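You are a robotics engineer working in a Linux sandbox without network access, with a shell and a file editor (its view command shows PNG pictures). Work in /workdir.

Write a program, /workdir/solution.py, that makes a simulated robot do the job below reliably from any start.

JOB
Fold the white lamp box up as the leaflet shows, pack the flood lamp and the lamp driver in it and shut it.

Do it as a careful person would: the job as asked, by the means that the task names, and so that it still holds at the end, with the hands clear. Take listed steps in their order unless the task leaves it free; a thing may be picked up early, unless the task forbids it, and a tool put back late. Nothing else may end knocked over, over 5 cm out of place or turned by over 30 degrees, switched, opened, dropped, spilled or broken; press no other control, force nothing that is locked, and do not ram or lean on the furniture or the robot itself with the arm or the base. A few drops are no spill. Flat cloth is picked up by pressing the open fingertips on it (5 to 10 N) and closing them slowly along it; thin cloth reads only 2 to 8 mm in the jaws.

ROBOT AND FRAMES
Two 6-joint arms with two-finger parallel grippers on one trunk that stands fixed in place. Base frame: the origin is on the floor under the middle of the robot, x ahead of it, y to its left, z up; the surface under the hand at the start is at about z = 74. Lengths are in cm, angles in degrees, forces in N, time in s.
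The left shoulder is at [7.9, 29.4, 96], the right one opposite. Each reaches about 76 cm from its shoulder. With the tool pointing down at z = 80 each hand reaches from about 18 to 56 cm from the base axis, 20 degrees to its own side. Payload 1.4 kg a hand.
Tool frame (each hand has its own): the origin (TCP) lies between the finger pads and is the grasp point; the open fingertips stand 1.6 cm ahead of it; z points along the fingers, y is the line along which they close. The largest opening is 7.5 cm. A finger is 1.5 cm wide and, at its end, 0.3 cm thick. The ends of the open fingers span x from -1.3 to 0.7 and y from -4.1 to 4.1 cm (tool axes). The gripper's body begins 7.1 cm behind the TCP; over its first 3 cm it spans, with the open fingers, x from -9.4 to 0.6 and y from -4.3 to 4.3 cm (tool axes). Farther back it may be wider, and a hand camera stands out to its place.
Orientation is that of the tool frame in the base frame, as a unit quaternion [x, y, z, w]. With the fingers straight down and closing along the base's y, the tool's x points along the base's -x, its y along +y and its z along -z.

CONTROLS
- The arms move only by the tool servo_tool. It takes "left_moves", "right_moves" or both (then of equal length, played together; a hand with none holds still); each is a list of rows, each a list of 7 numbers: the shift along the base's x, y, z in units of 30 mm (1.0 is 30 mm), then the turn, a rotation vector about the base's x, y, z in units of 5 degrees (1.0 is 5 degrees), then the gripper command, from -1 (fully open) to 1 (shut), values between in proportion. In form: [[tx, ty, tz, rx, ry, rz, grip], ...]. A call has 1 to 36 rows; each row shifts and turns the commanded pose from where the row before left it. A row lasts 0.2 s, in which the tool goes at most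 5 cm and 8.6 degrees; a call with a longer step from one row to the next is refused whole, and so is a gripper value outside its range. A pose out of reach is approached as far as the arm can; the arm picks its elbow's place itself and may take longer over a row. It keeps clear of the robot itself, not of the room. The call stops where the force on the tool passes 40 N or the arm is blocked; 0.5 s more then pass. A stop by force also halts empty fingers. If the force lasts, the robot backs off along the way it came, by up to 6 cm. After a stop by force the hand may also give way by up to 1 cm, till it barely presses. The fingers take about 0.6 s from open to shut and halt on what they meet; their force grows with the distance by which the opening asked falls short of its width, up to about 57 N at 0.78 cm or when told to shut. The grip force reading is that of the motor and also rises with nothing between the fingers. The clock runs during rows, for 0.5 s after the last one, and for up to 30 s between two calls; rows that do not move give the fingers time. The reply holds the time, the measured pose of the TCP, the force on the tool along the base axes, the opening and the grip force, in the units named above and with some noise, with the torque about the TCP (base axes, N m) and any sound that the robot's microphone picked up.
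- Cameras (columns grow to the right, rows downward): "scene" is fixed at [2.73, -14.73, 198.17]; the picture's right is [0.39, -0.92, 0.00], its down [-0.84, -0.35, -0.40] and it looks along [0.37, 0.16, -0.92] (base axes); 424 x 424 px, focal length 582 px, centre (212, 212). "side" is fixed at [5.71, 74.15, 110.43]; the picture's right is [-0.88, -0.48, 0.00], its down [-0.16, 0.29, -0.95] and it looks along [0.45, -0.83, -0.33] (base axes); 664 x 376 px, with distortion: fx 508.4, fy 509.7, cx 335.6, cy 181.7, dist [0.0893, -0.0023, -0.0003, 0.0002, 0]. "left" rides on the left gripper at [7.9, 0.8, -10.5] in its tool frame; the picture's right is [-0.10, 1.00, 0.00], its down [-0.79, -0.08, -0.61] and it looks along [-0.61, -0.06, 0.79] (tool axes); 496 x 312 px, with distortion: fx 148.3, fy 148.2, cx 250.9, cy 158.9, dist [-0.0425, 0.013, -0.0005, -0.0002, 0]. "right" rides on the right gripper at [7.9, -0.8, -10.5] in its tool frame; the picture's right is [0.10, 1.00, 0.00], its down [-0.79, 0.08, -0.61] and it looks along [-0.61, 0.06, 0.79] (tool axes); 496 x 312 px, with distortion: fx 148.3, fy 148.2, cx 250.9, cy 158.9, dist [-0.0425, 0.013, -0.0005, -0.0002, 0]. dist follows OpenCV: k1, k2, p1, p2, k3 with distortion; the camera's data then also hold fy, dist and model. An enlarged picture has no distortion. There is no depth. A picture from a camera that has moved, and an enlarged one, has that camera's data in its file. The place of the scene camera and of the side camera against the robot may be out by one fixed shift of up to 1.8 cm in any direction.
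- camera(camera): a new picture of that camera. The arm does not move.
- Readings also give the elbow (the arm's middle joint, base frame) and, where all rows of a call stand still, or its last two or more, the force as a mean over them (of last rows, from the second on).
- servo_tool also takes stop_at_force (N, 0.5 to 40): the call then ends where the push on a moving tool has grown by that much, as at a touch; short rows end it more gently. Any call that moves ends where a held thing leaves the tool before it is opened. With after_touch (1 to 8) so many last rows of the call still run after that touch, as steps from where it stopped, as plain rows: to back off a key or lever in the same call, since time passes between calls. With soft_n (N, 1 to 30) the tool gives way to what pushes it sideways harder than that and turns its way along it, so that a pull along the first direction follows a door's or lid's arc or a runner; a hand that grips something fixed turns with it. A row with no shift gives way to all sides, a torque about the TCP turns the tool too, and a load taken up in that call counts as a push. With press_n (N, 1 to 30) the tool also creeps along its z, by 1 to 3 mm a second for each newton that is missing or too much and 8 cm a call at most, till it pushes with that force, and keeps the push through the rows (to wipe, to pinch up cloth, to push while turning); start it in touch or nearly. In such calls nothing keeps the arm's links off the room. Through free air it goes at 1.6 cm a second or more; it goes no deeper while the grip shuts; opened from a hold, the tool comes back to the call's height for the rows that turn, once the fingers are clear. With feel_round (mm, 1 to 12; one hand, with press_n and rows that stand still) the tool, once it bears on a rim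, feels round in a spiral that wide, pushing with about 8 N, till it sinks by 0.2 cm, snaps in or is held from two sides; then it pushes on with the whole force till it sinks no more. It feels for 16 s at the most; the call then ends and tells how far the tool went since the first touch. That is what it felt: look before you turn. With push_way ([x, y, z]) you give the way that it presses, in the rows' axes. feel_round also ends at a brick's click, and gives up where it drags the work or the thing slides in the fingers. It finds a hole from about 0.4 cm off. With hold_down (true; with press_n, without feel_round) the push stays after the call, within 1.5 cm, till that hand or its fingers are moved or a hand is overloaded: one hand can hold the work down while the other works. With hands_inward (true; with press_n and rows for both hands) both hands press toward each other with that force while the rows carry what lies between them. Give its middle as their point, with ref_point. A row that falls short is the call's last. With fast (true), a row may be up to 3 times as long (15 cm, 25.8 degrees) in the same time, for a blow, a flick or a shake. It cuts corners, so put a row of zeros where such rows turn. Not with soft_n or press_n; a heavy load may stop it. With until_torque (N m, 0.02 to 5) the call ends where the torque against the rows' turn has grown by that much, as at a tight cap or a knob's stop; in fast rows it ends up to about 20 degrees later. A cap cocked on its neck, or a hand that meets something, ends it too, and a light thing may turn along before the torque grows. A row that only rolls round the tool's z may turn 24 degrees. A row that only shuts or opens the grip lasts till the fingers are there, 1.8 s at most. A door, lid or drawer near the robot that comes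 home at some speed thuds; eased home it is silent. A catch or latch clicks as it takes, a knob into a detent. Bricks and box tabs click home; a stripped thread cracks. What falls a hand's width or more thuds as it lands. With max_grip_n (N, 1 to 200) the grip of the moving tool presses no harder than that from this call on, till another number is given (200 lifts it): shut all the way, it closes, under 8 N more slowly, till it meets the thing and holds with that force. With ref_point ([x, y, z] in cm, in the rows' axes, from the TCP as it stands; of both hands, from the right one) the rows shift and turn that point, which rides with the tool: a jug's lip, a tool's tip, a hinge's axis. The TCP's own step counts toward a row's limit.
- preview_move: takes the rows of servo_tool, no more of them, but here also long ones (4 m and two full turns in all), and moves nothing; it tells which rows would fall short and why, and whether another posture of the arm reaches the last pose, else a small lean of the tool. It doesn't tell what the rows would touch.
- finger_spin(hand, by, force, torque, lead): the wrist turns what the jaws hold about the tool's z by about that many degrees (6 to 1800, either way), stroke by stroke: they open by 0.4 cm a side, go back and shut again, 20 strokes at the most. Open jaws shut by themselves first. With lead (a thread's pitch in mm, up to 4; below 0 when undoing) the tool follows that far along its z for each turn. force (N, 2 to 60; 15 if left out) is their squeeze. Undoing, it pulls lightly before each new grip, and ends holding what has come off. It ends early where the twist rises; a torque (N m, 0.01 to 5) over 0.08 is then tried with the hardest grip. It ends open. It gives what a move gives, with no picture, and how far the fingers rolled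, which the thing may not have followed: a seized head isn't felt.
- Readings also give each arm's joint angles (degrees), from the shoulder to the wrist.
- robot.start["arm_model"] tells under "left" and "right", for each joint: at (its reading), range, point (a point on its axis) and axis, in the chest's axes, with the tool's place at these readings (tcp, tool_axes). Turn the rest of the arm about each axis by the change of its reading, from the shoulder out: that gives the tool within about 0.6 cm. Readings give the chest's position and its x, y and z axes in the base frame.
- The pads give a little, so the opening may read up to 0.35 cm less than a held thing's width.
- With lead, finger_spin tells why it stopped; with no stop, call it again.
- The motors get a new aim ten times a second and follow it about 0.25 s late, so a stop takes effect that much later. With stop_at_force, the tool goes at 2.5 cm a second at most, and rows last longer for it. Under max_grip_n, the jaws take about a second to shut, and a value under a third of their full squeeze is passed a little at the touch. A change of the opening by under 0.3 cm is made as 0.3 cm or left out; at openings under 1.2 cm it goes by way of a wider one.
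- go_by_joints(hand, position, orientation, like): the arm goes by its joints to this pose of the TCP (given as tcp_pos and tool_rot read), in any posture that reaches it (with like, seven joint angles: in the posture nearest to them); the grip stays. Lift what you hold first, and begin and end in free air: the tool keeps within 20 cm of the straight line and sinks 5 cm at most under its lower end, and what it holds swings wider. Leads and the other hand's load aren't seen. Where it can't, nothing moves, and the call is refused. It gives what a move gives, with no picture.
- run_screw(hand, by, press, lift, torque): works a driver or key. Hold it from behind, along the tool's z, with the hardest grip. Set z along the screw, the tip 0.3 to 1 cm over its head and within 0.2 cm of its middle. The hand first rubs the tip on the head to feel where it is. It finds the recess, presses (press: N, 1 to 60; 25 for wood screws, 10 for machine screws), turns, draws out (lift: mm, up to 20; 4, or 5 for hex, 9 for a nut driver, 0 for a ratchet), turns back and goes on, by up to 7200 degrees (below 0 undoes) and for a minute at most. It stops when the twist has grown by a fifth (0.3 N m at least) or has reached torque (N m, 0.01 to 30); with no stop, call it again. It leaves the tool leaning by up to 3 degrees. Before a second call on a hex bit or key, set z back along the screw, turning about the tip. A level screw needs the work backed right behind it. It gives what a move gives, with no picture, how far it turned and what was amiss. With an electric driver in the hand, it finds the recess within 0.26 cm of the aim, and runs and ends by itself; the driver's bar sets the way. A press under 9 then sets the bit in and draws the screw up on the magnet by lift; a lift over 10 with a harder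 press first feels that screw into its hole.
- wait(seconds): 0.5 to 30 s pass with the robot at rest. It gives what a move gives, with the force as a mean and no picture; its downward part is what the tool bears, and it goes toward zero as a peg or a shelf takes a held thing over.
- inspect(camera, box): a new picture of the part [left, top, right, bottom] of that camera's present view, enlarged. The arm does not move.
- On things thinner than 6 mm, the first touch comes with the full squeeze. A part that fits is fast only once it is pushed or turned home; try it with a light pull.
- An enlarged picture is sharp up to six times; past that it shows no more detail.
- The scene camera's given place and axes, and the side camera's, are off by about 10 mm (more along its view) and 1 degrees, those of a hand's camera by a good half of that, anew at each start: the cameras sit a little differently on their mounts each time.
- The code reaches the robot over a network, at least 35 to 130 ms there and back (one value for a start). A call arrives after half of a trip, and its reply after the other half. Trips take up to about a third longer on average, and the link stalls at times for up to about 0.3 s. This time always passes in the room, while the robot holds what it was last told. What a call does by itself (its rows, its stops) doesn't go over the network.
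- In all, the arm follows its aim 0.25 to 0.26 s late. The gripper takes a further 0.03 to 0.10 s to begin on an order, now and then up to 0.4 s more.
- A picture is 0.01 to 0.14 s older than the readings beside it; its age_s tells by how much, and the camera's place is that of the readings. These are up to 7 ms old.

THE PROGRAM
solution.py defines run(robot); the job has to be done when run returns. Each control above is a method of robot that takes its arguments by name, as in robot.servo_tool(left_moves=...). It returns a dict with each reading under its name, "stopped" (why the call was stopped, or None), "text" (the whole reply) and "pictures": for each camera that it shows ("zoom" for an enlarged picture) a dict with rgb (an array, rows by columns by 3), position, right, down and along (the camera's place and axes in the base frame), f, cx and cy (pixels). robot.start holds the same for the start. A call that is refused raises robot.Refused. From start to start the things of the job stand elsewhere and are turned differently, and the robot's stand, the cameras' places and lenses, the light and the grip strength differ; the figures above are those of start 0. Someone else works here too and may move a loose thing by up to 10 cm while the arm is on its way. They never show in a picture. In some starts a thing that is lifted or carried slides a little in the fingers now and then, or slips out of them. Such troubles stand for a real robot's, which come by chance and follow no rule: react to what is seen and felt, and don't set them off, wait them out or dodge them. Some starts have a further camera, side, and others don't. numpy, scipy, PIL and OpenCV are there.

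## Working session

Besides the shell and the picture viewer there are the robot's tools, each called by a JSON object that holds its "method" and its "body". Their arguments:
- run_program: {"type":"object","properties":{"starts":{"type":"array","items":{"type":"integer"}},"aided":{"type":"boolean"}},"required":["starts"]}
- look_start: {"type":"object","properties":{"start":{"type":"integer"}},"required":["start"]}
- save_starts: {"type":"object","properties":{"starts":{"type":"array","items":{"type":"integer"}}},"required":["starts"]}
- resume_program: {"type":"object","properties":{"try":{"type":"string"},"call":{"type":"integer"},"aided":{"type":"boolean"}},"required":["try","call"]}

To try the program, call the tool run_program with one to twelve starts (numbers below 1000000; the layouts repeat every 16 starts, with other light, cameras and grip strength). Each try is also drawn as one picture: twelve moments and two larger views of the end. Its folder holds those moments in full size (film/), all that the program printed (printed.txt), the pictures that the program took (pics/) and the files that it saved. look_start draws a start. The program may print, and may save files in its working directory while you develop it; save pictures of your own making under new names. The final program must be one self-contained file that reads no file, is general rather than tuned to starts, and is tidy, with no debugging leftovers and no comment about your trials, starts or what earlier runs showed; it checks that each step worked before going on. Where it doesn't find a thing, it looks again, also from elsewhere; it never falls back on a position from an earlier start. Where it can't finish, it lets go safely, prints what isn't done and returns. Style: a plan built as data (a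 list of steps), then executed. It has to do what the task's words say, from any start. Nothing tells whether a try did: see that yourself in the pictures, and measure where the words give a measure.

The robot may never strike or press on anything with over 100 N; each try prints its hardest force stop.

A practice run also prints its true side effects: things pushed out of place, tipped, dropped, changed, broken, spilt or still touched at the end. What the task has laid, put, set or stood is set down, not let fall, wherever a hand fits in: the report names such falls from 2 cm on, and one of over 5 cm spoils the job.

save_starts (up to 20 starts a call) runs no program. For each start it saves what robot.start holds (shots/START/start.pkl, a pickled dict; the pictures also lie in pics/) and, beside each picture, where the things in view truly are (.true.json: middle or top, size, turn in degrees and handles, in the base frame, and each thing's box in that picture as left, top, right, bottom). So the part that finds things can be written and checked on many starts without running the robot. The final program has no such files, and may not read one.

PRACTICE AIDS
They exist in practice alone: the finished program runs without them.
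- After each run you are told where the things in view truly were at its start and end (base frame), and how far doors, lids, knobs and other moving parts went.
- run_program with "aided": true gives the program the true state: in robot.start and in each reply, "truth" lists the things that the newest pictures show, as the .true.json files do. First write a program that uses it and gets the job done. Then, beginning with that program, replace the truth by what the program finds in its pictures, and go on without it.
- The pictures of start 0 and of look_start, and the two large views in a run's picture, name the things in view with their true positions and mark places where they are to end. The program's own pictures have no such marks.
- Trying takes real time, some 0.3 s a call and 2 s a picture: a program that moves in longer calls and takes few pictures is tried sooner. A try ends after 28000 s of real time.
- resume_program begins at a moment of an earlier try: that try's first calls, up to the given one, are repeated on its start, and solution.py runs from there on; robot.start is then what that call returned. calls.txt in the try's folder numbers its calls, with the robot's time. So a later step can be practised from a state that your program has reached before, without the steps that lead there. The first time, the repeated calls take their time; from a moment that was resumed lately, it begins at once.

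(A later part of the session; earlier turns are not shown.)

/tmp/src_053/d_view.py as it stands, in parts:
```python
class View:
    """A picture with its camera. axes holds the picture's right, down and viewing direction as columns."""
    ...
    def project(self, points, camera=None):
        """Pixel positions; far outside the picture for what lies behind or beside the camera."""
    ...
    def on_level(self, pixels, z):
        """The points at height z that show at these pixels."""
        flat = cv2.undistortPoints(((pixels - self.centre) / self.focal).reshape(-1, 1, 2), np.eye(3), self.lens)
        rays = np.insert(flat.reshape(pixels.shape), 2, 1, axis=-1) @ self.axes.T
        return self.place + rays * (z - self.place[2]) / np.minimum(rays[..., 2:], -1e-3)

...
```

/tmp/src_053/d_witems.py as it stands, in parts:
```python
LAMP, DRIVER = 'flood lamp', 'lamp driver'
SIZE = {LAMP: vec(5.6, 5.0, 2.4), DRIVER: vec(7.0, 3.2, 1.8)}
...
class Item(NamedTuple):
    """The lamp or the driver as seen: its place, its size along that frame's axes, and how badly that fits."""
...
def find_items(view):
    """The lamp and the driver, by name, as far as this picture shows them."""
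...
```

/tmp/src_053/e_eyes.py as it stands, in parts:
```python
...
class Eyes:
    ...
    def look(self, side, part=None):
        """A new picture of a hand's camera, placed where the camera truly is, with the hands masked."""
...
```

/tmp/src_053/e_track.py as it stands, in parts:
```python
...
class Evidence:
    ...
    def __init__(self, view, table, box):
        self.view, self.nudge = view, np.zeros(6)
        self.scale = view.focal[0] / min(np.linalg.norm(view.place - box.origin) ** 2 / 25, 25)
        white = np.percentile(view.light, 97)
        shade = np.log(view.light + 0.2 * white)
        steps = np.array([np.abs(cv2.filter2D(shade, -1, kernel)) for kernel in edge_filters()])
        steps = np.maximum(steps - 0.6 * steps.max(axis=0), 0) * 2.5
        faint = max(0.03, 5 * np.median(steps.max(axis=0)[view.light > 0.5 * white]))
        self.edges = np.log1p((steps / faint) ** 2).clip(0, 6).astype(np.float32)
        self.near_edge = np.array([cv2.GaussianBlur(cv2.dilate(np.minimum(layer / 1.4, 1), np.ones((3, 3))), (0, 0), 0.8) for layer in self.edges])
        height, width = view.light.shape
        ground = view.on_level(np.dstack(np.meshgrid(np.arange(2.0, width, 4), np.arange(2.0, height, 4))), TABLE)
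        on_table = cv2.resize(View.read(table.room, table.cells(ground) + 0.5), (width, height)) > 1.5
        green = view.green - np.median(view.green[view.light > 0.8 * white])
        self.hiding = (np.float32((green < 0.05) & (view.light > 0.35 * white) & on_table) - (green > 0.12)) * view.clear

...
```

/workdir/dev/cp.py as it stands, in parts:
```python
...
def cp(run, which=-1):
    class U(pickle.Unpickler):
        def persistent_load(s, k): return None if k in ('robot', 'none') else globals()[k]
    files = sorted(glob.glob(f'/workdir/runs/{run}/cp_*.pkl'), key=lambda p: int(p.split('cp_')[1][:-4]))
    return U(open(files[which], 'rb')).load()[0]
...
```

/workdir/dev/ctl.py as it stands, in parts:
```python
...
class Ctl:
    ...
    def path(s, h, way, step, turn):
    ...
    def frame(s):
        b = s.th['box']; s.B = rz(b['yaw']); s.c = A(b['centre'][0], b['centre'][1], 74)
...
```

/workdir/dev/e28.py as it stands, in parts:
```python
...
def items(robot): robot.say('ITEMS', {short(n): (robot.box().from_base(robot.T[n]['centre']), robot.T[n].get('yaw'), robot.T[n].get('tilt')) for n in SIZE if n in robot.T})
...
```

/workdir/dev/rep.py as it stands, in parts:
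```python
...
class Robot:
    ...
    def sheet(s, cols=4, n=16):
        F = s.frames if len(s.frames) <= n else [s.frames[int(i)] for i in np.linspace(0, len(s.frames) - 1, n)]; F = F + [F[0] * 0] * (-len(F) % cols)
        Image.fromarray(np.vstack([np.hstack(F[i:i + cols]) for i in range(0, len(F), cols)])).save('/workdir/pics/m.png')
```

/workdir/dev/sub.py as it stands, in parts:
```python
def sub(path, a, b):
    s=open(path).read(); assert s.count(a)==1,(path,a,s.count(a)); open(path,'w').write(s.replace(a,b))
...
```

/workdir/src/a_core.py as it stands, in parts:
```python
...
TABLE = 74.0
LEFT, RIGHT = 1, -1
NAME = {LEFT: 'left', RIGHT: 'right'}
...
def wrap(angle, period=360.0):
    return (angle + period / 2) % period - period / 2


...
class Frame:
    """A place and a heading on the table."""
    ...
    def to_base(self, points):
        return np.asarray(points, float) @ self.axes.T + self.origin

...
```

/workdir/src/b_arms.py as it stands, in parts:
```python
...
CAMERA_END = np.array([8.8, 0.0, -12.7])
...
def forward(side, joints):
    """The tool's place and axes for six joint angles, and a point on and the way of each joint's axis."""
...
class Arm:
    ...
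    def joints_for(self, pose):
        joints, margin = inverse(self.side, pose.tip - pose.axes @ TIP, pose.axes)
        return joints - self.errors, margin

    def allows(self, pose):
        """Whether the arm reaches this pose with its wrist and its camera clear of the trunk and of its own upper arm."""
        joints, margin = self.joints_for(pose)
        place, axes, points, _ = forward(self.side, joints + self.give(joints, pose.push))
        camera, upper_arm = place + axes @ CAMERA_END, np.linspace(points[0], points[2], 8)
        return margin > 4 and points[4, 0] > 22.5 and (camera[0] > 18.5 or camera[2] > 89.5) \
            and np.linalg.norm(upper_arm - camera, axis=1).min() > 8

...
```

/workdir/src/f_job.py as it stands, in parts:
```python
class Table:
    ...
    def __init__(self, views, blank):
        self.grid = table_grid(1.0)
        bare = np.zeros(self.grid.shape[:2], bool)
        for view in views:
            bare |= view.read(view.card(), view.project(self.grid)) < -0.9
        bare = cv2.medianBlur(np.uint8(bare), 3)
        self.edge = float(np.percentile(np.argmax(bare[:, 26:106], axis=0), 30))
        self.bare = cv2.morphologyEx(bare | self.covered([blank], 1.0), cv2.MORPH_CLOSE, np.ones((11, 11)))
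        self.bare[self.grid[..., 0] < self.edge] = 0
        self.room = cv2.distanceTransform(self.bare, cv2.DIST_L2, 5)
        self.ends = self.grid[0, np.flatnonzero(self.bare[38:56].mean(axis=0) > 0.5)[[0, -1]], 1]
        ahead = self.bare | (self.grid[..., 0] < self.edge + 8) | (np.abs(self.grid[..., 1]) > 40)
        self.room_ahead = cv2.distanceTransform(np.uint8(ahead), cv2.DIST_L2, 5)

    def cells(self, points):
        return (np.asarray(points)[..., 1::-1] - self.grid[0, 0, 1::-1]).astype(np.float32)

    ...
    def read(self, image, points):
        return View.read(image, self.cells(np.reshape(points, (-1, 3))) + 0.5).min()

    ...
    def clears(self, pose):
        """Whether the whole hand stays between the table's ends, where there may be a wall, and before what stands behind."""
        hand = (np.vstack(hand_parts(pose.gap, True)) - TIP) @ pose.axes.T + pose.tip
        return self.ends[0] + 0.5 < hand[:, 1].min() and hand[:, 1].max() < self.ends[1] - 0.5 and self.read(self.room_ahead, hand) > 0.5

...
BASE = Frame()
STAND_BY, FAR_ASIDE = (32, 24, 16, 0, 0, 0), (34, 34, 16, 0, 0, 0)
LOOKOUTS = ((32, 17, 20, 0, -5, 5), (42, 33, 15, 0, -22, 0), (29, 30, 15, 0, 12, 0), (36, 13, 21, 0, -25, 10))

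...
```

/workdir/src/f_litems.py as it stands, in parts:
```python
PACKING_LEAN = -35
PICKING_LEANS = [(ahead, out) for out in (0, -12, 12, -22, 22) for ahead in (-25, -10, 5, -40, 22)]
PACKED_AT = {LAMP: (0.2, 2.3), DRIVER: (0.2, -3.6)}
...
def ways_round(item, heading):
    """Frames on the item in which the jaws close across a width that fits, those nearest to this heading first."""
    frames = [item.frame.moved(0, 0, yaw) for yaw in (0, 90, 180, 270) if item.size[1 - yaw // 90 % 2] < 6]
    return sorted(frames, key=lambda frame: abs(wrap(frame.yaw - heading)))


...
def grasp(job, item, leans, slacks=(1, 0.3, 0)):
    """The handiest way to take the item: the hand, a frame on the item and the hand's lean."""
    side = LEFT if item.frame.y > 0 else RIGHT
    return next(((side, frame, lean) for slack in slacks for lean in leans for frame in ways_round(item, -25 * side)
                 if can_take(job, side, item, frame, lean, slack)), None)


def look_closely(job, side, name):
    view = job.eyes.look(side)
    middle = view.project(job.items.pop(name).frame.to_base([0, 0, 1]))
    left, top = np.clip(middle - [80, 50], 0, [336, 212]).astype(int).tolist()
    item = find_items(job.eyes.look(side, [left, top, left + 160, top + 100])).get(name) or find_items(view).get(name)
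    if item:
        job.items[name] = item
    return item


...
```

View /workdir/pics/m.png

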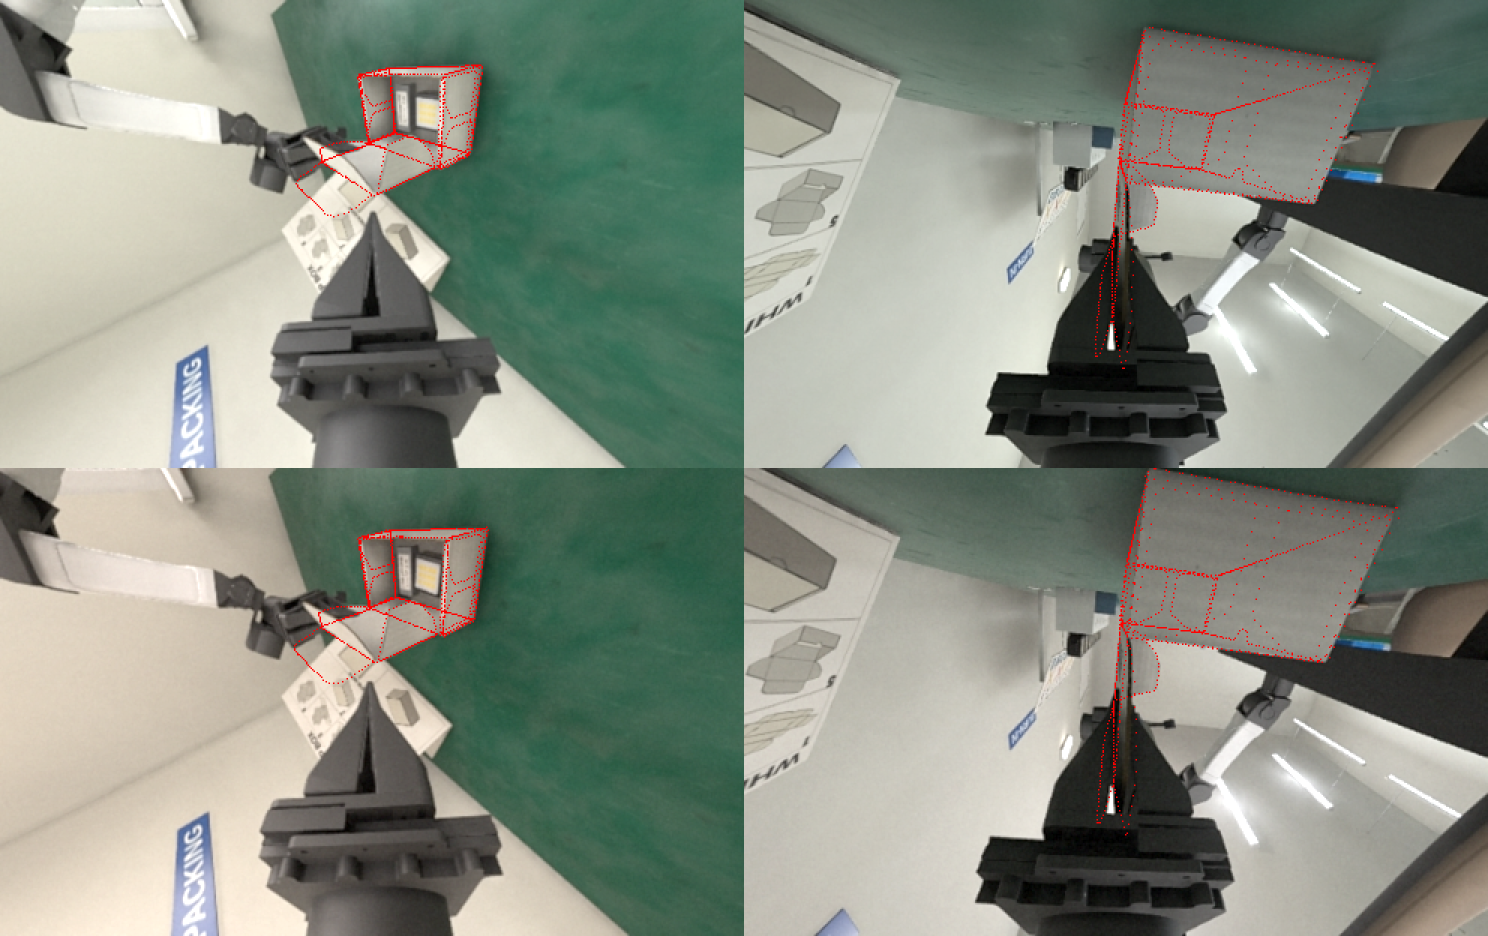

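```bash
cd /workdir; export OMP_NUM_THREADS=1; cat dev/cp.py; cat > /tmp/g.py <<'EOF'
exec(open('/workdir/dev/cp.py').read())
np.set_printoptions(precision=1, suppress=True, linewidth=220)
job = cp('054_start108', 0)
print(job.items, job.table.ends, job.table.edge)
item = Item(Frame(20.4, 25.6, -16), SIZE[LAMP], 0)
arm = job.arms[LEFT]
for lean in PICKING_LEANS[:10]:
    for f in ways_round(item, -25):
        out = []
        for z in (0, 9):
            pose = f.pose(LEFT, 0, 0, z, 0, *lean, 7.5)
            joints, margin = arm.joints_for(pose)
            place, axes, pts, _ = forward(LEFT, joints)
            cam = place + axes @ CAMERA_END
            out.append(f"{arm.allows(pose)!s:5} {job.table.clears(pose)!s:5} J{joints.round()} w{pts[4].round()} c{cam.round()}")
        if abs(wrap(f.yaw)) < 120: print(lean, round(wrap(f.yaw)), *out)
EOF
python /tmp/g.py
```

```text
exec(open('/workdir/dev/sv.py').read().split("if __name__")[0])
from PIL import Image
def cp(run, which=-1):
    class U(pickle.Unpickler):
        def persistent_load(s, k): return None if k in ('robot', 'none') else globals()[k]
    files = sorted(glob.glob(f'/workdir/runs/{run}/cp_*.pkl'), key=lambda p: int(p.split('cp_')[1][:-4]))
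    return U(open(files[which], 'rb')).load()[0]
def pic(job, path, side, gap=7.5):
    d = json.load(open(path[:-4] + '.json')); d['rgb'] = np.asarray(Image.open(path).convert('RGB')); view = View(d); cam = job.eyes.cameras[side]
    view.side, view.joints = side, cam.joints(view); job.eyes.place(view); job.arms[side].gap = gap; job.eyes.mask(view, job.arms[side], False); return view
{'lamp driver': Item(frame=<__main__.Frame object at 0x7f8449c89f30>, size=array([7. , 3.2, 1.8]), misfit=np.float32(0.07058261))} [-57.  65.] 14.0
(-25, 0) -16 False False J[ 17.  -9. 178. -14.  92.   5.] w[17. 26. 93.] c[ 7. 29. 83.] False False J[ 17. -43. 162.  35.  92.   5.] w[ 17.  27. 102.] c[ 7. 29. 93.]
(-25, 0) -106 False False J[   3.    6.  160.   20.   67. -101.] w[22. 29. 93.] c[24. 39. 84.] False False J[   3.  -17.  149.   53.   67. -101.] w[ 22.  29. 102.] c[24. 39. 93.]
(-25, 0) 74 False True  J[ 31.   6. 159.  21. 115. 110.] w[20. 22. 93.] c[18. 12. 83.] False True  J[ 31. -17. 149.  54. 115. 110.] w[ 20.  22. 102.] c[18. 12. 93.]
(-10, 0) -16 False False J[ 17.   2. 162.   4.  91.   4.] w[22. 25. 93.] c[10. 28. 87.] False False J[ 17. -21. 151.  39.  91.   4.] w[ 22.  25. 102.] c[10. 28. 96.]
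(-10, 0) -106 False False J[ 21.   2. 162.  14.  81. -81.] w[20. 24. 93.] c[23. 36. 87.] False False J[ 21. -21. 151.  49.  81. -81.] w[ 20.  24. 102.] c[23. 36. 96.]
(-10, 0) 74 False False J[ 13.   2. 162.  14. 101.  90.] w[21. 27. 93.] c[19. 15. 87.] False False J[ 13. -21. 151.  49. 101.  90.] w[ 21.  27. 102.] c[18. 15. 96.]
(5, 0) -16 False False J[ 17.  16. 147.  20.  91.   4.] w[27. 24. 92.] c[14. 27. 89.] False False J[ 17.  -3. 140.  47.  91.   4.] w[ 26.  24. 101.] c[13. 27. 98.]
(5, 0) -106 False True  J[ 39.   8. 159.  13.  96. -64.] w[19. 20. 92.] c[22. 33. 89.] False True  J[ 39. -15. 150.  47.  96. -64.] w[ 19.  20. 101.] c[22. 33. 99.]
(5, 0) 74 False True  J[ -5.   8. 160.  13.  87.  72.] w[22. 31. 92.] c[20. 18. 89.] False True  J[ -5. -16. 150.  47.  87.  72.] w[ 22.  31. 101.] c[19. 18. 98.]
(-40, 0) -16 False False J[ 18.  -5. 193. -48.  93.   5.] w[13. 28. 92.] c[ 5. 29. 80.] False False J[ 18. -73. 172.  41.  93.   5.] w[ 12.  28. 100.] c[ 5. 29. 89.]
(-40, 0) -106 False False J[ -12.   18.  152.   31.   57. -122.] w[23. 34. 91.] c[25. 41. 80.] False False J[ -12.   -5.  145.   60.   57. -122.] w[ 23.  34. 100.] c[24. 41. 89.]
(-40, 0) 74 False True  J[ 46.  19. 151.  32. 125. 130.] w[18. 17. 91.] c[17. 10. 79.] False True  J[ 46.  -4. 145.  61. 125. 130.] w[ 18.  17. 100.] c[17. 10. 89.]
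(22, 0) -16 True  False J[ 17.  33. 130.  38.  91.   4.] w[31. 22. 90.] c[18. 26. 91.] True  False J[ 17.  16. 126.  59.  91.   4.] w[31. 23. 99.] c[ 18.  26. 100.]
(22, 0) -106 False False J[ 53.  23. 151.  19. 109. -48.] w[18. 15. 89.] c[21. 28. 91.] False False J[ 53.  -1. 145.  48. 109. -48.] w[18. 15. 99.] c[ 21.  28. 100.]
(22, 0) 74 True  True  J[-19.  22. 152.  18.  73.  56.] w[24. 36. 89.] c[21. 23. 90.] True  True  J[-19.  -2. 146.  48.  73.  56.] w[24. 36. 99.] c[ 21.  23. 100.]
(-25, -12) -16 False False J[ 36.  -4. 175. -11. 111.  20.] w[16. 23. 92.] c[ 7. 26. 83.] False False J[ 36. -37. 161.  35. 111.  20.] w[ 16.  23. 101.] c[ 6. 26. 92.]
(-25, -12) -106 False False J[  -1.   -3.  171.    6.   64. -102.] w[18. 30. 92.] c[22. 40. 83.] False False J[  -1.  -32.  158.   49.   64. -102.] w[ 18.  30. 101.] c[21. 40. 93.]
(-25, -12) 74 True  True  J[ 28.  17. 148.  33. 113. 108.] w[23. 21. 92.] c[20. 11. 83.] True  True  J[ 28.  -3. 140.  60. 113. 108.] w[ 23.  21. 101.] c[20. 11. 92.]
(-10, -12) -16 False False J[ 30.   6. 161.   6. 105.  17.] w[21. 21. 93.] c[ 9. 25. 86.] False False J[ 30. -18. 150.  40. 105.  17.] w[ 21.  21. 102.] c[ 9. 25. 95.]
(-10, -12) -106 False False J[ 23.  -8. 174.  -0.  83. -78.] w[17. 25. 93.] c[20. 37. 87.] False False J[ 23. -38. 160.  44.  83. -78.] w[ 17.  25. 102.] c[20. 37. 96.]
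(-10, -12) 74 True  False J[ 13.  13. 150.  27. 102.  92.] w[25. 26. 93.] c[21. 14. 86.] True  False J[ 13.  -6. 142.  56. 102.  92.] w[ 25.  26. 102.] c[21. 14. 95.]
(5, -12) -16 False False J[ 27.  18. 146.  22. 102.  15.] w[25. 20. 92.] c[13. 24. 89.] True  False J[ 27.  -1. 139.  48. 102.  15.] w[ 25.  20. 101.] c[12. 24. 98.]
(5, -12) -106 False False J[ 45.   2. 170.  -1. 101. -59.] w[15. 21. 92.] c[19. 34. 89.] False False J[ 45. -29. 158.  42. 101. -59.] w[ 15.  21. 101.] c[19. 34. 98.]
(5, -12) 74 True  False J[ -1.  17. 149.  26.  90.  76.] w[26. 30. 92.] c[22. 17. 88.] True  False J[ -1.  -3. 141.  54.  90.  76.] w[ 26.  30. 101.] c[22. 17. 98.]
(-40, -12) -16 False False J[ 47.  14. 189. -54. 121.  26.] w[12. 24. 90.] c[ 5. 27. 79.] False False J[ 47. -60. 171.  38. 121.  26.] w[ 11.  24. 100.] c[ 5. 27. 88.]
(-40, -12) -106 False False J[ -19.   14.  162.   20.   52. -128.] w[19. 35. 91.] c[23. 42. 79.] False False J[ -19.  -14.  154.   56.   52. -128.] w[ 19.  35. 100.] c[22. 42. 89.]
(-40, -12) 74 False True  J[ 40.  26. 141.  42. 121. 126.] w[22. 16. 91.] c[19.  9. 79.] False True  J[ 40.   7. 136.  67. 121. 126.] w[ 22.  16. 100.] c[19. 10. 88.]
(22, -12) -16 True  False J[ 24.  34. 129.  39. 100.  13.] w[30. 19. 89.] c[17. 22. 90.] True  False J[ 24.  18. 126.  60. 100.  13.] w[30. 19. 98.] c[17. 23. 99.]
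(22, -12) -106 False True  J[ 60.  20. 159.   7. 115. -41.] w[14. 16. 89.] c[18. 29. 90.] False True  J[ 60.  -9. 153.  42. 115. -41.] w[14. 16. 98.] c[ 17.  29. 100.]
(22, -12) 74 True  False J[-14.  28. 142.  30.  78.  61.] w[27. 35. 89.] c[24. 22. 90.] True  False J[-14.   8. 138.  55.  78.  61.] w[27. 35. 98.] c[24. 22. 99.]
```

```bash
cd /workdir; export OMP_NUM_THREADS=1; cat > /tmp/g2.py <<'EOF'
exec(open('/workdir/dev/cp.py').read())
ims=[]
seen=set()
for d in sorted(glob.glob('/workdir/runs/05[234]_start*'), reverse=True):
    s=int(d.split('start')[1]); 
    if s%16 in seen and s not in (108,140): continue
    seen.add(s%16)
    job = cp(os.path.basename(d), 0); t=job.table
    im=np.dstack([t.bare*120+0*t.bare, np.uint8(t.room_ahead>0.5)*120+t.bare*100, t.bare*120]).astype(np.uint8)[::-1,::-1]
    im=cv2.resize(im,None,fx=2.5,fy=2.5,interpolation=cv2.INTER_NEAREST).copy()
    cv2.putText(im,f'{s} L{s%16} e{t.edge:.0f} {t.ends}',(3,14),0,.5,(0,255,255)); ims.append((s%16,im))
sheet([i for _,i in sorted(ims,key=lambda a:a[0])],4)
EOF
python /tmp/g2.py
```

```text
(no output)
```

View /workdir/pics/m.png

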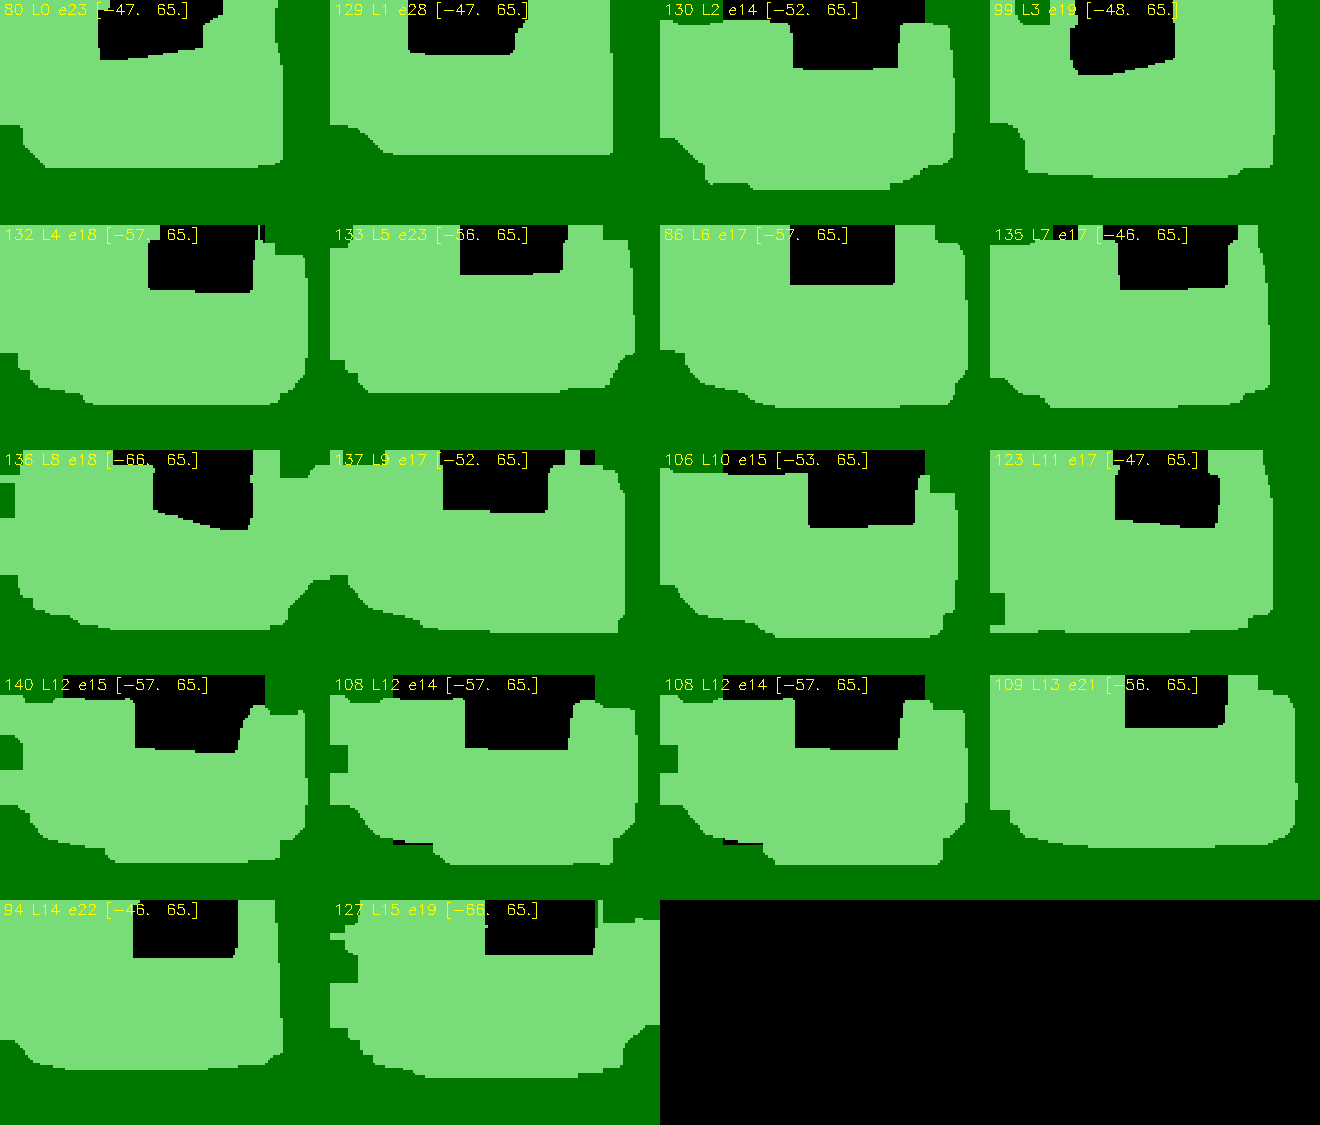

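```bash
cd /workdir; export OMP_NUM_THREADS=1; ls runs/054_start140/pics | grep png | tr '\n' ' '; sed -n 28,56p runs/054_start140/calls.txt | tr '\n' ';'; cat src/e_eyes.py
```

```text
000_left.png 000_right.png 000_scene.png 000_side.png 002_left.png 003_right.png 005_left.png 006_right.png 009_left.png 010_right.png 012_left.png 013_right.png 015_left.png 016_right.png 020_left.png 021_right.png 024_left.png 025_right.png 029_left.png 030_right.png 033_right.png 034_zoom.png 044_right.png 045_zoom.png 049_left.png 050_right.png 053_left.png 054_right.png 058_left.png 059_right.png 062_left.png 063_right.png 28 20.1 s preview_move;29 22.3 s servo_tool;30 22.3 s camera;31 22.4 s inspect;32 22.5 s preview_move;33 23.5 s servo_tool;34 24.8 s servo_tool;35 28.6 s servo_tool;36 31.0 s servo_tool;37 31.1 s preview_move;38 34.0 s servo_tool;39 34.1 s camera;40 34.2 s inspect;41 36.2 s servo_tool;42 37.2 s servo_tool;43 37.3 s camera;44 37.4 s camera;45 38.7 s servo_tool;46 40.2 s servo_tool;47 40.3 s camera;48 40.3 s camera;49 41.8 s servo_tool;50 42.7 s servo_tool;51 42.8 s camera;52 42.8 s camera;53 44.1 s servo_tool;54 45.4 s servo_tool;55 45.5 s camera;56 45.5 s camera;TOUCH_LEVEL = TABLE - 0.3
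FINGER = ((1.6, -0.5, 0.27), (-1.0, -3.1, 0.7), (-2.6, -5.2, 1.3), (-4.3, -9.0, 2.0), (-7.0, -9.8, 2.5))


def hand_parts(gap, whole):
    """Convex pieces of a hand in its tool frame: those its own camera sees, or the whole of it."""
    parts = [np.vstack([corners((x, 0.6), (k * gap / 2, k * (gap / 2 + thick)), (z,)) for z, x, thick in pair])
             for k in (1, -1) for pair in zip(FINGER, FINGER[1:])]
    parts.append(corners((-9.8, 0.8), (-4.8, 4.8), (-5.6, -9.5)))
    if whole:
        parts += [corners((-7.6, -1.1), (-3.3, 3.3), (-9, -21)), corners((-2, 8), (-1.4, 1.4), (-11.4, -13)),
                  corners((7, 10.8), (-2.2, 2.2), (-10, -13.7))]
    return parts


class HandCamera:
    """A hand's camera: its mount as told, and what has been learned about the mount's error."""

    def __init__(self, arm, picture):
        view = View(picture)
        self.arm, self.error = arm, np.zeros(6)
        self.place, self.axes = (view.place - arm.place) @ arm.axes, arm.axes.T @ view.axes

    def mount(self, error):
        return self.place + error[:3], turn(*error[3:]) @ self.axes

    def joints(self, view):
        """The arm's joint readings when this picture was taken."""
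        axes = view.axes @ self.axes.T
        return inverse(self.arm.side, view.place - axes @ self.place, axes)[0]

    def pose(self, joints, joint_errors, mount_error):
        place, axes = forward(self.arm.side, joints + joint_errors)[:2]
        mount_place, mount_axes = self.mount(mount_error)
        return place + axes @ mount_place, axes @ mount_axes


class Eyes:
    """Takes pictures, learns the errors of joints and camera mounts from them, and finds things."""

    def __init__(self, robot, arms):
        self.robot, self.arms = robot, arms
        self.cameras = {side: HandCamera(arms[side], robot.start['pictures'][NAME[side]]) for side in NAME}
        self.sightings, self.blanks, self.touches = [], [], []

    def look(self, side, part=None):
        """A new picture of a hand's camera, placed where the camera truly is, with the hands masked."""
        camera = self.cameras[side]
        if part:
            view = View(self.robot.inspect(camera=NAME[side], box=part)['pictures']['zoom'])
        else:
            view = View(self.robot.camera(camera=NAME[side])['pictures'][NAME[side]])
        view.side, view.joints = side, camera.joints(view)
        self.place(view)
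        for arm in self.arms.values():
            self.mask(view, arm, whole=arm.side != side)
        return view

    def place(self, view):
        camera = self.cameras[view.side]
        view.place, view.axes = camera.pose(view.joints, camera.arm.errors, camera.error)

    @staticmethod
    def mask(view, arm, whole):
        place, axes, joints, _ = forward(arm.side, (arm.joints if whole else view.joints) + arm.errors)
        parts = [part @ axes.T + place for part in hand_parts(arm.gap, whole)]
        if whole:
            cube = corners(*[(-3.6, 3.6)] * 3)
            parts += [cube + a + (b - a) * t for a, b in zip(joints[2:4], joints[3:5]) for t in np.linspace(0, 1, 6)]
        hidden = np.zeros(view.light.shape, np.uint8)
        for part in parts:
            if np.max((part - view.place) @ view.axes[:, 2] / np.linalg.norm(part - view.place, axis=1)) > 0.4:
                cv2.fillConvexPoly(hidden, cv2.convexHull(np.int32(view.project(part))), 1)
        view.clear[cv2.dilate(hidden, np.ones((7, 7))) > 0] = 0

    def find_blank(self, views, guess=None):
        """The flat blank's place from pictures taken while it lay still. Each of them also calibrates its arm."""
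        seen = []
        for view in views:
            fit = guess and fit_outline(view, guess)
            if not fit:
                score, rough = search_blank(view)
                fit = score > 0.25 and fit_outline(view, rough)
            if fit:
                axes = view.axes @ fit[1].T
                yaw = np.degrees(np.arctan2(axes[1, 0], axes[0, 0]))
                guess = Frame(*(view.place - turn(z=yaw) @ fit[0])[:2], yaw)
                seen.append((view.side, view.joints, *fit, len(self.blanks)))
        if not seen:
            return None
        self.sightings += seen
        self.blanks.append(vec(guess.x, guess.y, guess.yaw))
        self.calibrate()
        for view in views:
            self.place(view)
        return Frame(*self.blanks[-1])

    def felt(self, sides):
        """These hands' fingertips bear on the table, which tells how high they truly are."""
        for side in sides:
            arm = self.arms[side]
            if arm.force[2] > 3.5 and abs(arm.pose().tip[2] - TOUCH_LEVEL) < 1:
                self.touches.append((side, arm.joints))
        self.calibrate()

    def calibrate(self):
        spread = vec(1.0, 1.5, 1.5, 2.0, 2.0, 3.0, 0.4, 0.4, 0.4, 0.4, 0.4, 0.4)

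        def misfit(values):
            errors, blanks = dict(zip(NAME, values[:24].reshape(2, 12))), [Frame(*b) for b in values[24:].reshape(-1, 3)]
            terms = [errors[side] / spread for side in NAME]
            for side, joints, place, axes, when in self.sightings:
                told_place, told_axes = self.cameras[side].pose(joints, errors[side][:6], errors[side][6:])
                terms += [(blanks[when].to_base(place) - told_place) / 0.18, turn_of(blanks[when].axes @ axes @ told_axes.T) / 0.35]
            for side, joints in self.touches:
                place, axes = forward(side, joints + errors[side][:6])[:2]
                terms.append(((place + axes @ TIP)[2:] - TOUCH_LEVEL) / 0.08)
            return np.concatenate(terms)
        first = np.concatenate([np.r_[self.arms[side].errors, self.cameras[side].error] for side in NAME] + self.blanks)
        result = least_squares(misfit, first, loss='soft_l1', f_scale=2.0, max_nfev=12)
        for side, errors in zip(NAME, result.x[:24].reshape(2, 12)):
            self.arms[side].correct(errors[:6])
            self.cameras[side].error = errors[6:]
        self.blanks = list(result.x[24:].reshape(-1, 3))
```

```bash
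cd /workdir; python - <<'EOF'
import cv2, numpy as np
d='runs/054_start140/pics/'
ims=[cv2.imread(d+n+'.png') for n in ('033_right','044_right','045_zoom','050_right','059_right','030_right')]
cv2.imwrite('pics/m.png', np.vstack([np.hstack(ims[:3]),np.hstack(ims[3:])]))
EOF
```

```text
(no output)
```

View /workdir/pics/m.png

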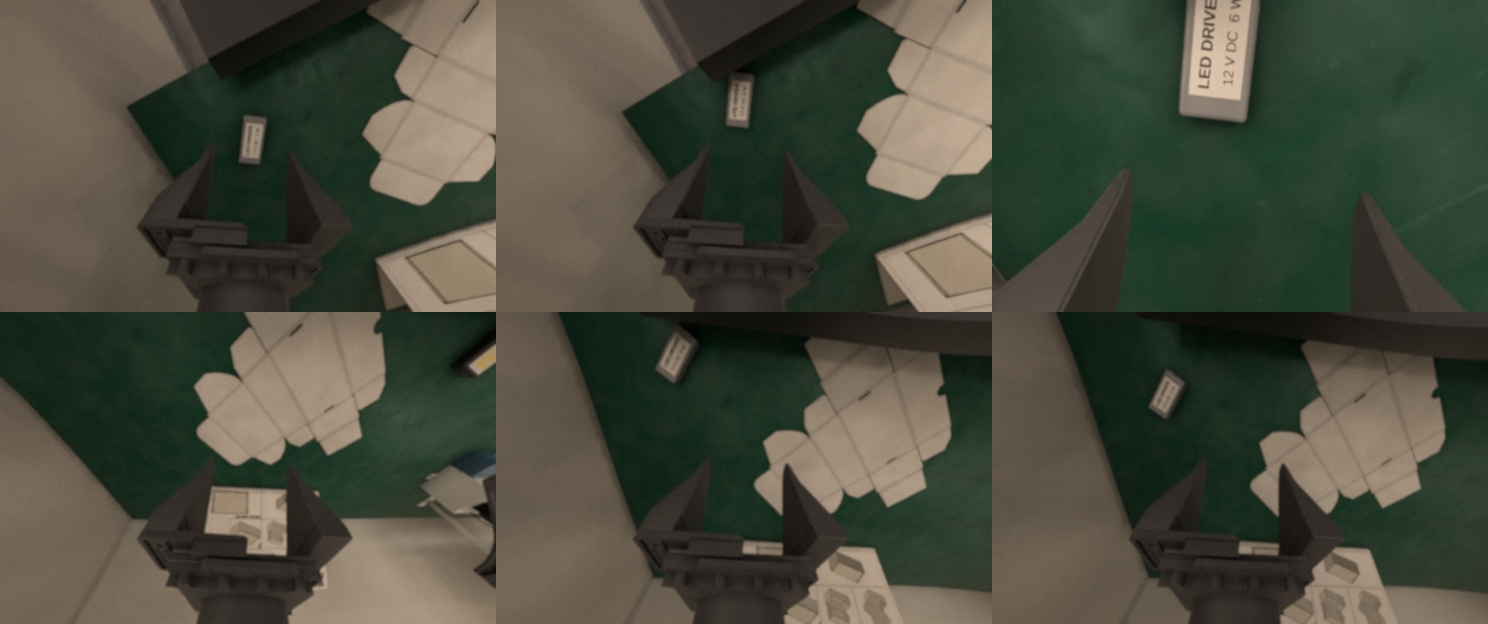

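```bash
cd /workdir; export OMP_NUM_THREADS=1; cat > /tmp/g3.py <<'EOF'
exec(open('/workdir/dev/cp.py').read())
job = cp('054_start108', 0)
job.table.room_ahead[:40] = 20
job.arms.reaches = lambda *a: True
for a in job.arms.values(): a.errors = np.zeros(6)
def cover(leans, name, xs, ys):
    for x in xs:
        print(f'{x:3d}', *[f"{sum(bool(grasp(job, Item(Frame(x, y, yaw), SIZE[name], 0), leans, [0.3])) for yaw in range(0, 180, 15)):3d}" for y in ys])
ys = [-20, -27, -34, -41, -48, -52]; xs = [17, 19, 21, 24, 28, 58, 62, 65]
print('   ', *[f'{y:3d}' for y in ys])
more = [(ahead, out) for out in (0, -12, 12, -22, 22, -35, 35) for ahead in (-25, -10, 5, -40, 22, 35)]
for leans in (PICKING_LEANS, more):
    cover(leans, DRIVER, xs, ys); print()
EOF
time python /tmp/g3.py
```

```text
    -20 -27 -34 -41 -48 -52
 17  12  11  12  12   8   4
 19  12  12  12  12   9   5
 21  12  12  12  12  10   7
 24  12  12  12  12  12   9
 28  12  12  12  12  12  10
 58   0   0  12  12  12  10
 62   0   0  11  12  12   7
 65   0   0   4  12   9   5

 17  12  12  12  12  10   7
 19  12  12  12  12  12   8
 21  12  12  12  12  12   9
 24  12  12  12  12  12  10
 28  12  12  12  12  12  12
 58   0   0  12  12  12  12
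 62   0   0  11  12  12  10
 65   0   0   9  12  12   7

real	0m33.348s
user	0m32.334s
sys	0m0.115s
```

```bash
cd /workdir; export OMP_NUM_THREADS=1; cat > /tmp/ed.py <<'EOF'
exec(open('dev/sub.py').read())
sub('src/f_job.py', "(self.grid[..., 0] < self.edge + 8)", "(self.grid[..., 0] < self.edge + 20)")
sub('src/f_job.py', "LOOKOUTS = ((32, 17, 20, 0, -5, 5), (42, 33, 15, 0, -22, 0), (29, 30, 15, 0, 12, 0), (36, 13, 21, 0, -25, 10))",
    "LOOKOUTS = ((32, 17, 20, 0, -5, 5), (42, 33, 15, 0, -22, 0), (29, 30, 15, 0, 12, 0), (36, 13, 21, 0, -25, 10), (37, 30, 12, 75, 5, 0))")
sub('src/f_litems.py', "for ahead in (-25, -10, 5, -40, 22)]", "for ahead in (-25, -10, 5, -40, 22, 35)]")
sub('src/f_litems.py', '''    view = job.eyes.look(side)
    middle = view.project(job.items.pop(name).frame.to_base([0, 0, 1]))
    left, top = np.clip(middle - [80, 50], 0, [336, 212]).astype(int).tolist()
    item = find_items(job.eyes.look(side, [left, top, left + 160, top + 100])).get(name) or find_items(view).get(name)
''', '''    view, expected = job.eyes.look(side), job.items.pop(name)
    rough = find_items(view).get(name)
    left, top = np.clip(view.project((rough or expected).frame.to_base([0, 0, 1])) - [80, 50], 0, [336, 212]).astype(int).tolist()
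    item = find_items(job.eyes.look(side, [left, top, left + 160, top + 100])).get(name) or rough
''')
sub('src/e_track.py', '''        ground = view.on_level(np.dstack(np.meshgrid(np.arange(2.0, width, 4), np.arange(2.0, height, 4))), TABLE)
        on_table = cv2.resize(View.read(table.room, table.cells(ground) + 0.5), (width, height)) > 1.5
''', '''        pixels = np.dstack(np.meshgrid(np.arange(2.0, width, 4), np.arange(2.0, height, 4)))
        rooms = [View.read(table.room_ahead if z else table.room, table.cells(view.on_level(pixels, TABLE + z)) + 0.5) for z in (0, 3, 6, 9, 12)]
        on_table = cv2.resize(np.min(rooms, axis=0), (width, height)) > 1.5
''')
EOF
python /tmp/ed.py; python dev/ts.py 054_start104:290,295,300 054_start136:285,290; cat > /tmp/g4.py <<'EOF'
exec(open('/workdir/dev/cp.py').read())
job = cp('054_start140', 0)
for s in NAME:
    p = BASE.pose(s, *LOOKOUTS[-1], 7.5); print(job.arms[s].allows(p), job.arms[s].joints_for(p))
EOF
python /tmp/g4.py; ls runs/054_start140/cp_* runs/054_start108/cp_* runs/054_start104/cp_*
```

```text
054_104 290 step 30 F [-0.3  0.3 -0.3] 0.001/0.80 
054_104 295 step 30 F [-0.3  0.3  0.5] 0.001/0.80 
054_104 300 step 30 F [-0.2  0.3  0.3] 0.001/0.80 
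054_136 285 step 30 F [-0.1  0.3 -0.6] 0.003/0.79 
054_136 290 step 30 F [-0.1  0.2 -0.6] 0.004/0.79 
5 rms [0.2 0.3 0.5] {'back': np.float64(0.3), 'front': np.float64(0.2), 'lid': np.float64(1.0), 'tuck': np.float64(0.8), 'lfe': np.float64(0.5), 'lbe': np.float64(0.4), 'lw': np.float64(0.6), 'lo': np.float64(0.3), 'lt': np.float64(0.0), 'li': np.float64(0.4), 'rfe': np.float64(0.3), 'rbe': np.float64(0.4), 'rw': np.float64(3.8), 'ro': np.float64(0.7), 'rt': np.float64(0.0), 'ri': np.float64(0.3)} 1.5s
True (array([ -7.5,  20.1, 103.9,  60.3,  92. ,  70.9]), np.float64(28.44807024842153))
True (array([ -7.1,  20.5, 104.6,  58.1,  90.1,  68.5]), np.float64(28.44807024842153))
runs/054_start104/cp_104.pkl
runs/054_start104/cp_135.pkl
runs/054_start104/cp_186.pkl
runs/054_start104/cp_230.pkl
runs/054_start104/cp_273.pkl
runs/054_start104/cp_300.pkl
runs/054_start104/cp_56.pkl
runs/054_start108/cp_150.pkl
runs/054_start140/cp_56.pkl
```

```bash
cd /workdir; export OMP_NUM_THREADS=1; cat > /tmp/ed.py <<'EOF'
exec(open('dev/sub.py').read())
sub('src/e_track.py', '''        rooms = [View.read(table.room_ahead if z else table.room, table.cells(view.on_level(pixels, TABLE + z)) + 0.5) for z in (0, 3, 6, 9, 12)]
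''', '''        rooms = [View.read(table.room_ahead if z > TABLE else table.room, table.cells(view.on_level(pixels, z)) + 0.5)
                 for z in np.linspace(TABLE, min(TABLE + 12, view.place[2]), 5)]
''')
EOF
python /tmp/ed.py; cp -r src /tmp/src_ts; (LIMIT=10 python dev/ts.py '05[34]_*' > /tmp/ts_054.txt 2>&1 &); sleep 5; N=$(grep "DO 32" runs/054_start127/log.txt | head -1 | cut -d: -f1); python dev/lg.py 054_start127 $((N-2)) 400 | cut -c1-240; N=$(grep "DO 27" runs/054_start132/log.txt | head -1 | cut -d: -f1); python dev/lg.py 054_start132 $N $((N+62)) | cut -c1-200
```

```text
302:620s r[-3.1 -21.6 14.1] box 39.1 -0.1 2 t0 front=90 back=91 tuck=66 lfe=90 lbe=90 lw=88 lo=90 lt=90 li=90 rfe=90 rbe=90 rw=159 ro=90 rt=94 ri=86
304:620s SAW (39.3,-0.2,2.2) err -0.3 -0.2 -0.2 rw-73 0.003/0.70 
304:620s CP after 31 
304:620s DO 32 shut the lid 
305:625s l[-5.2 19.2 15.1] rw=88
307:625s SAW (39.2,0.2,2.7) err -0.5 0.1 0.3 0.000/0.77 
308:630s l[2.1 -1.5 19.7] r[7. -1.2 13.6] box 38.1 5.1 16 t0 lid=2
309:633s l[0.2 -1.1 14.4]e[0.8 -0.1 0.7] tuck=107 lid=10
310:634s r[5.4 -1.5 14. ]e[1.3 -0.4 0.3]F[3 0 1] lid=12
312:640s l[-3.2 -1.2 8.3]e[1.1 -0.1 0.7] r[-1.9 -1.2 8.7] box 37.7 5.7 17 t0 tuck=84
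313:641s l[-8.2 -0.7 8.7] tuck=66
314:643s l[-5.8 18.1 14. ] 
315:645s r[-2.5 -1.6 5.6]e[-0.1 -0.6 -0.9]F[-1 -1 4] 
317:654s r[-1.8 -18. 14.2] 
318:656s l[-5.8 24.2 16. ] r[-8.7 -23.6 16.1]F[3 0 0] 
320:656s SAW (37.9,5.8,16.3) err -0.3 -0.0 -1.2 0.000/0.75 
320:656s DO 32 set the box square before the robot 
321:665s l[-5.8 3.3 7.9]e[-0.6 0.4 -0.1] r[-15. -37.3 16.1] box 38.9 3.4 17 t0 back=89 tuck=96 lid=6
322:668s l[-5.3 2.5 4. ] box 38.5 3.1 16 t0 tuck=66
323:672s l[-3.5 -2.7 9.2] box 40.4 -2.9 -2 t0 tuck=60
324:675s l[-0.9 11. 12.9] r[-13.9 -27.1 15.9] 
327:678s l[-7.7 24. 16.1] r[-8. -24. 15.9] 
329:678s SAW (40.7,-2.6,-2.4) err -0.3 0.2 -0.8 0.015/0.80! 0.001/0.70 
329:678s DO 32 shut the lid 
331:678s SAW (40.6,-2.6,-2.4) err -0.4 0.1 -0.8 0.001/0.71 
332:689s l[1.4 -1.3 19.7] r[6. -0.7 13.7]e[-0.5 0.3 -0.4] 
333:693s l[-0.3 -1. 14.1]e[0.8 -0.1 0.8]F[0 1 4] tuck=113 lid=20
334:694s r[3.7 -1.1 13.6] 
335:698s l[-4.4 -1.1 7.4] r[-1.5 -1.1 9.2]F[0 -1 4] back=91 lid=68
336:700s l[-8.2 -0.6 8.7] tuck=104
337:702s l[-6. 18.1 13.9] lid=70
338:704s r[-2.4 -1.5 5.7]e[-0.1 -0.5 -0.8]F[-1 0 6] tuck=88 lid=91
340:712s r[-1.9 -18. 14.2] 
341:715s l[-9.7 26.3 16. ] r[-8. -21.6 16.1] 
343:715s SAW (40.4,-2.6,-1.8) err -0.6 0.2 -0.2 0.000/0.77 
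343:715s ALL DONE 
222:466s DO 27 pack the flood lamp 
223:472s r[-3.5 -21.5 13.6]e[-0.6 -0.2 -0.4] box 39.4 -0.2 -3 t0 front=89 back=89 tuck=3 lfe=89 lbe=89 lo=90 lt=88 li=91 rfe=89 rbe=89 ro=90 rt=89 ri=91
226:475s l[-6.9 23.5 16. ] r[-4.6 -24.1 15.9] 
228:475s SAW (37.8,0.3,-2.6) err -1.0 0.2 -0.2 0.004/0.75 
230:478s l[0.8 32.9 8.6]e[-0.9 0.1 -0.4] r[-4.8 -24.7 16. ] 
234:480s l[0.9 32.8 3.5]e[-0.7 0.1 -0.5] 
235:481s l[1.7 32.9 1. ] 
236:485s l[1.6 32.9 2.8] 
237:488s l[2. 32.9 10.5]e[0.4 0.2 0.5] 
238:488s DO 27 pack the flood lamp 
239:490s l[-6.3 23.2 16. ]e[0.6 -0.2 -0. ] r[-4.7 -24.6 16. ] 
241:490s SAW (38.0,0.4,-2.1) err -0.8 0.3 0.2 0.002/0.78 
243:493s l[1. 32.6 8.6]e[-0.7 -0. -0.4] r[-5.1 -24.6 16.1] 
245:493s DO 27 set the flood lamp aside 
246:495s l[-6.3 23.3 16. ]e[0.6 -0.1 -0. ] r[-5.1 -24.6 16.1] 
247:496s l[-6.6 16.2 20.3] r[-5.2 -17.4 20.2] tuck=0
251:496s DO 27 pack the flood lamp 
252:498s l[-6.9 23.4 16. ] r[-5.1 -24.6 15.9] 
254:498s SAW (38.3,0.3,-2.8) err -0.5 0.3 -0.4 0.002/0.75 
256:503s l[-7.3 39.2 9. ] r[-5. -24.8 15.9] 
260:504s l[-7.9 39.2 3.9]e[-0.8 -0. -0.1] 
261:505s l[-7.2 39.3 0.9] 
262:509s l[-7.2 39.4 2.7] 
263:514s l[-0.7 2.3 8.5] 
264:515s l[-0. 2.6 2.8] 
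265:517s l[0.3 2.3 1.1] 
266:519s l[-0.1 2.4 4.1] 
267:520s l[-1.2 1.8 10.8]e[0.5 -0.5 0.8] 
268:522s l[-6.9 23.2 15.9]e[0.6 -0.1 -0.1] r[-5.1 -24.8 15.8] 
270:522s SAW (38.0,0.3,-2.7) err -0.8 0.2 -0.3 tuck+6 lw+5 0.003/0.73 
271:522s DO 28 pack the lamp driver 
272:524s l[-7.2 23.4 16. ]F[-3 0 -1] r[-4.9 -24.8 15.8] 
274:524s SAW (38.4,0.0,-2.6) err -0.4 -0.0 -0.3 tuck+8 lw+5 0.002/0.76 
276:529s r[-7. -38.8 9. ] l[-7.6 23.6 16. ] 
280:530s r[-8.5 -39.5 3.7]e[-0.9 0.2 -0.3] 
281:531s r[-7.7 -39.6 0.9] 
282:535s r[-7.5 -39.6 2.7] 
283:539s r[-0.4 -3.5 8.7] 
284:541s r[0. -3.7 2.9] 
```

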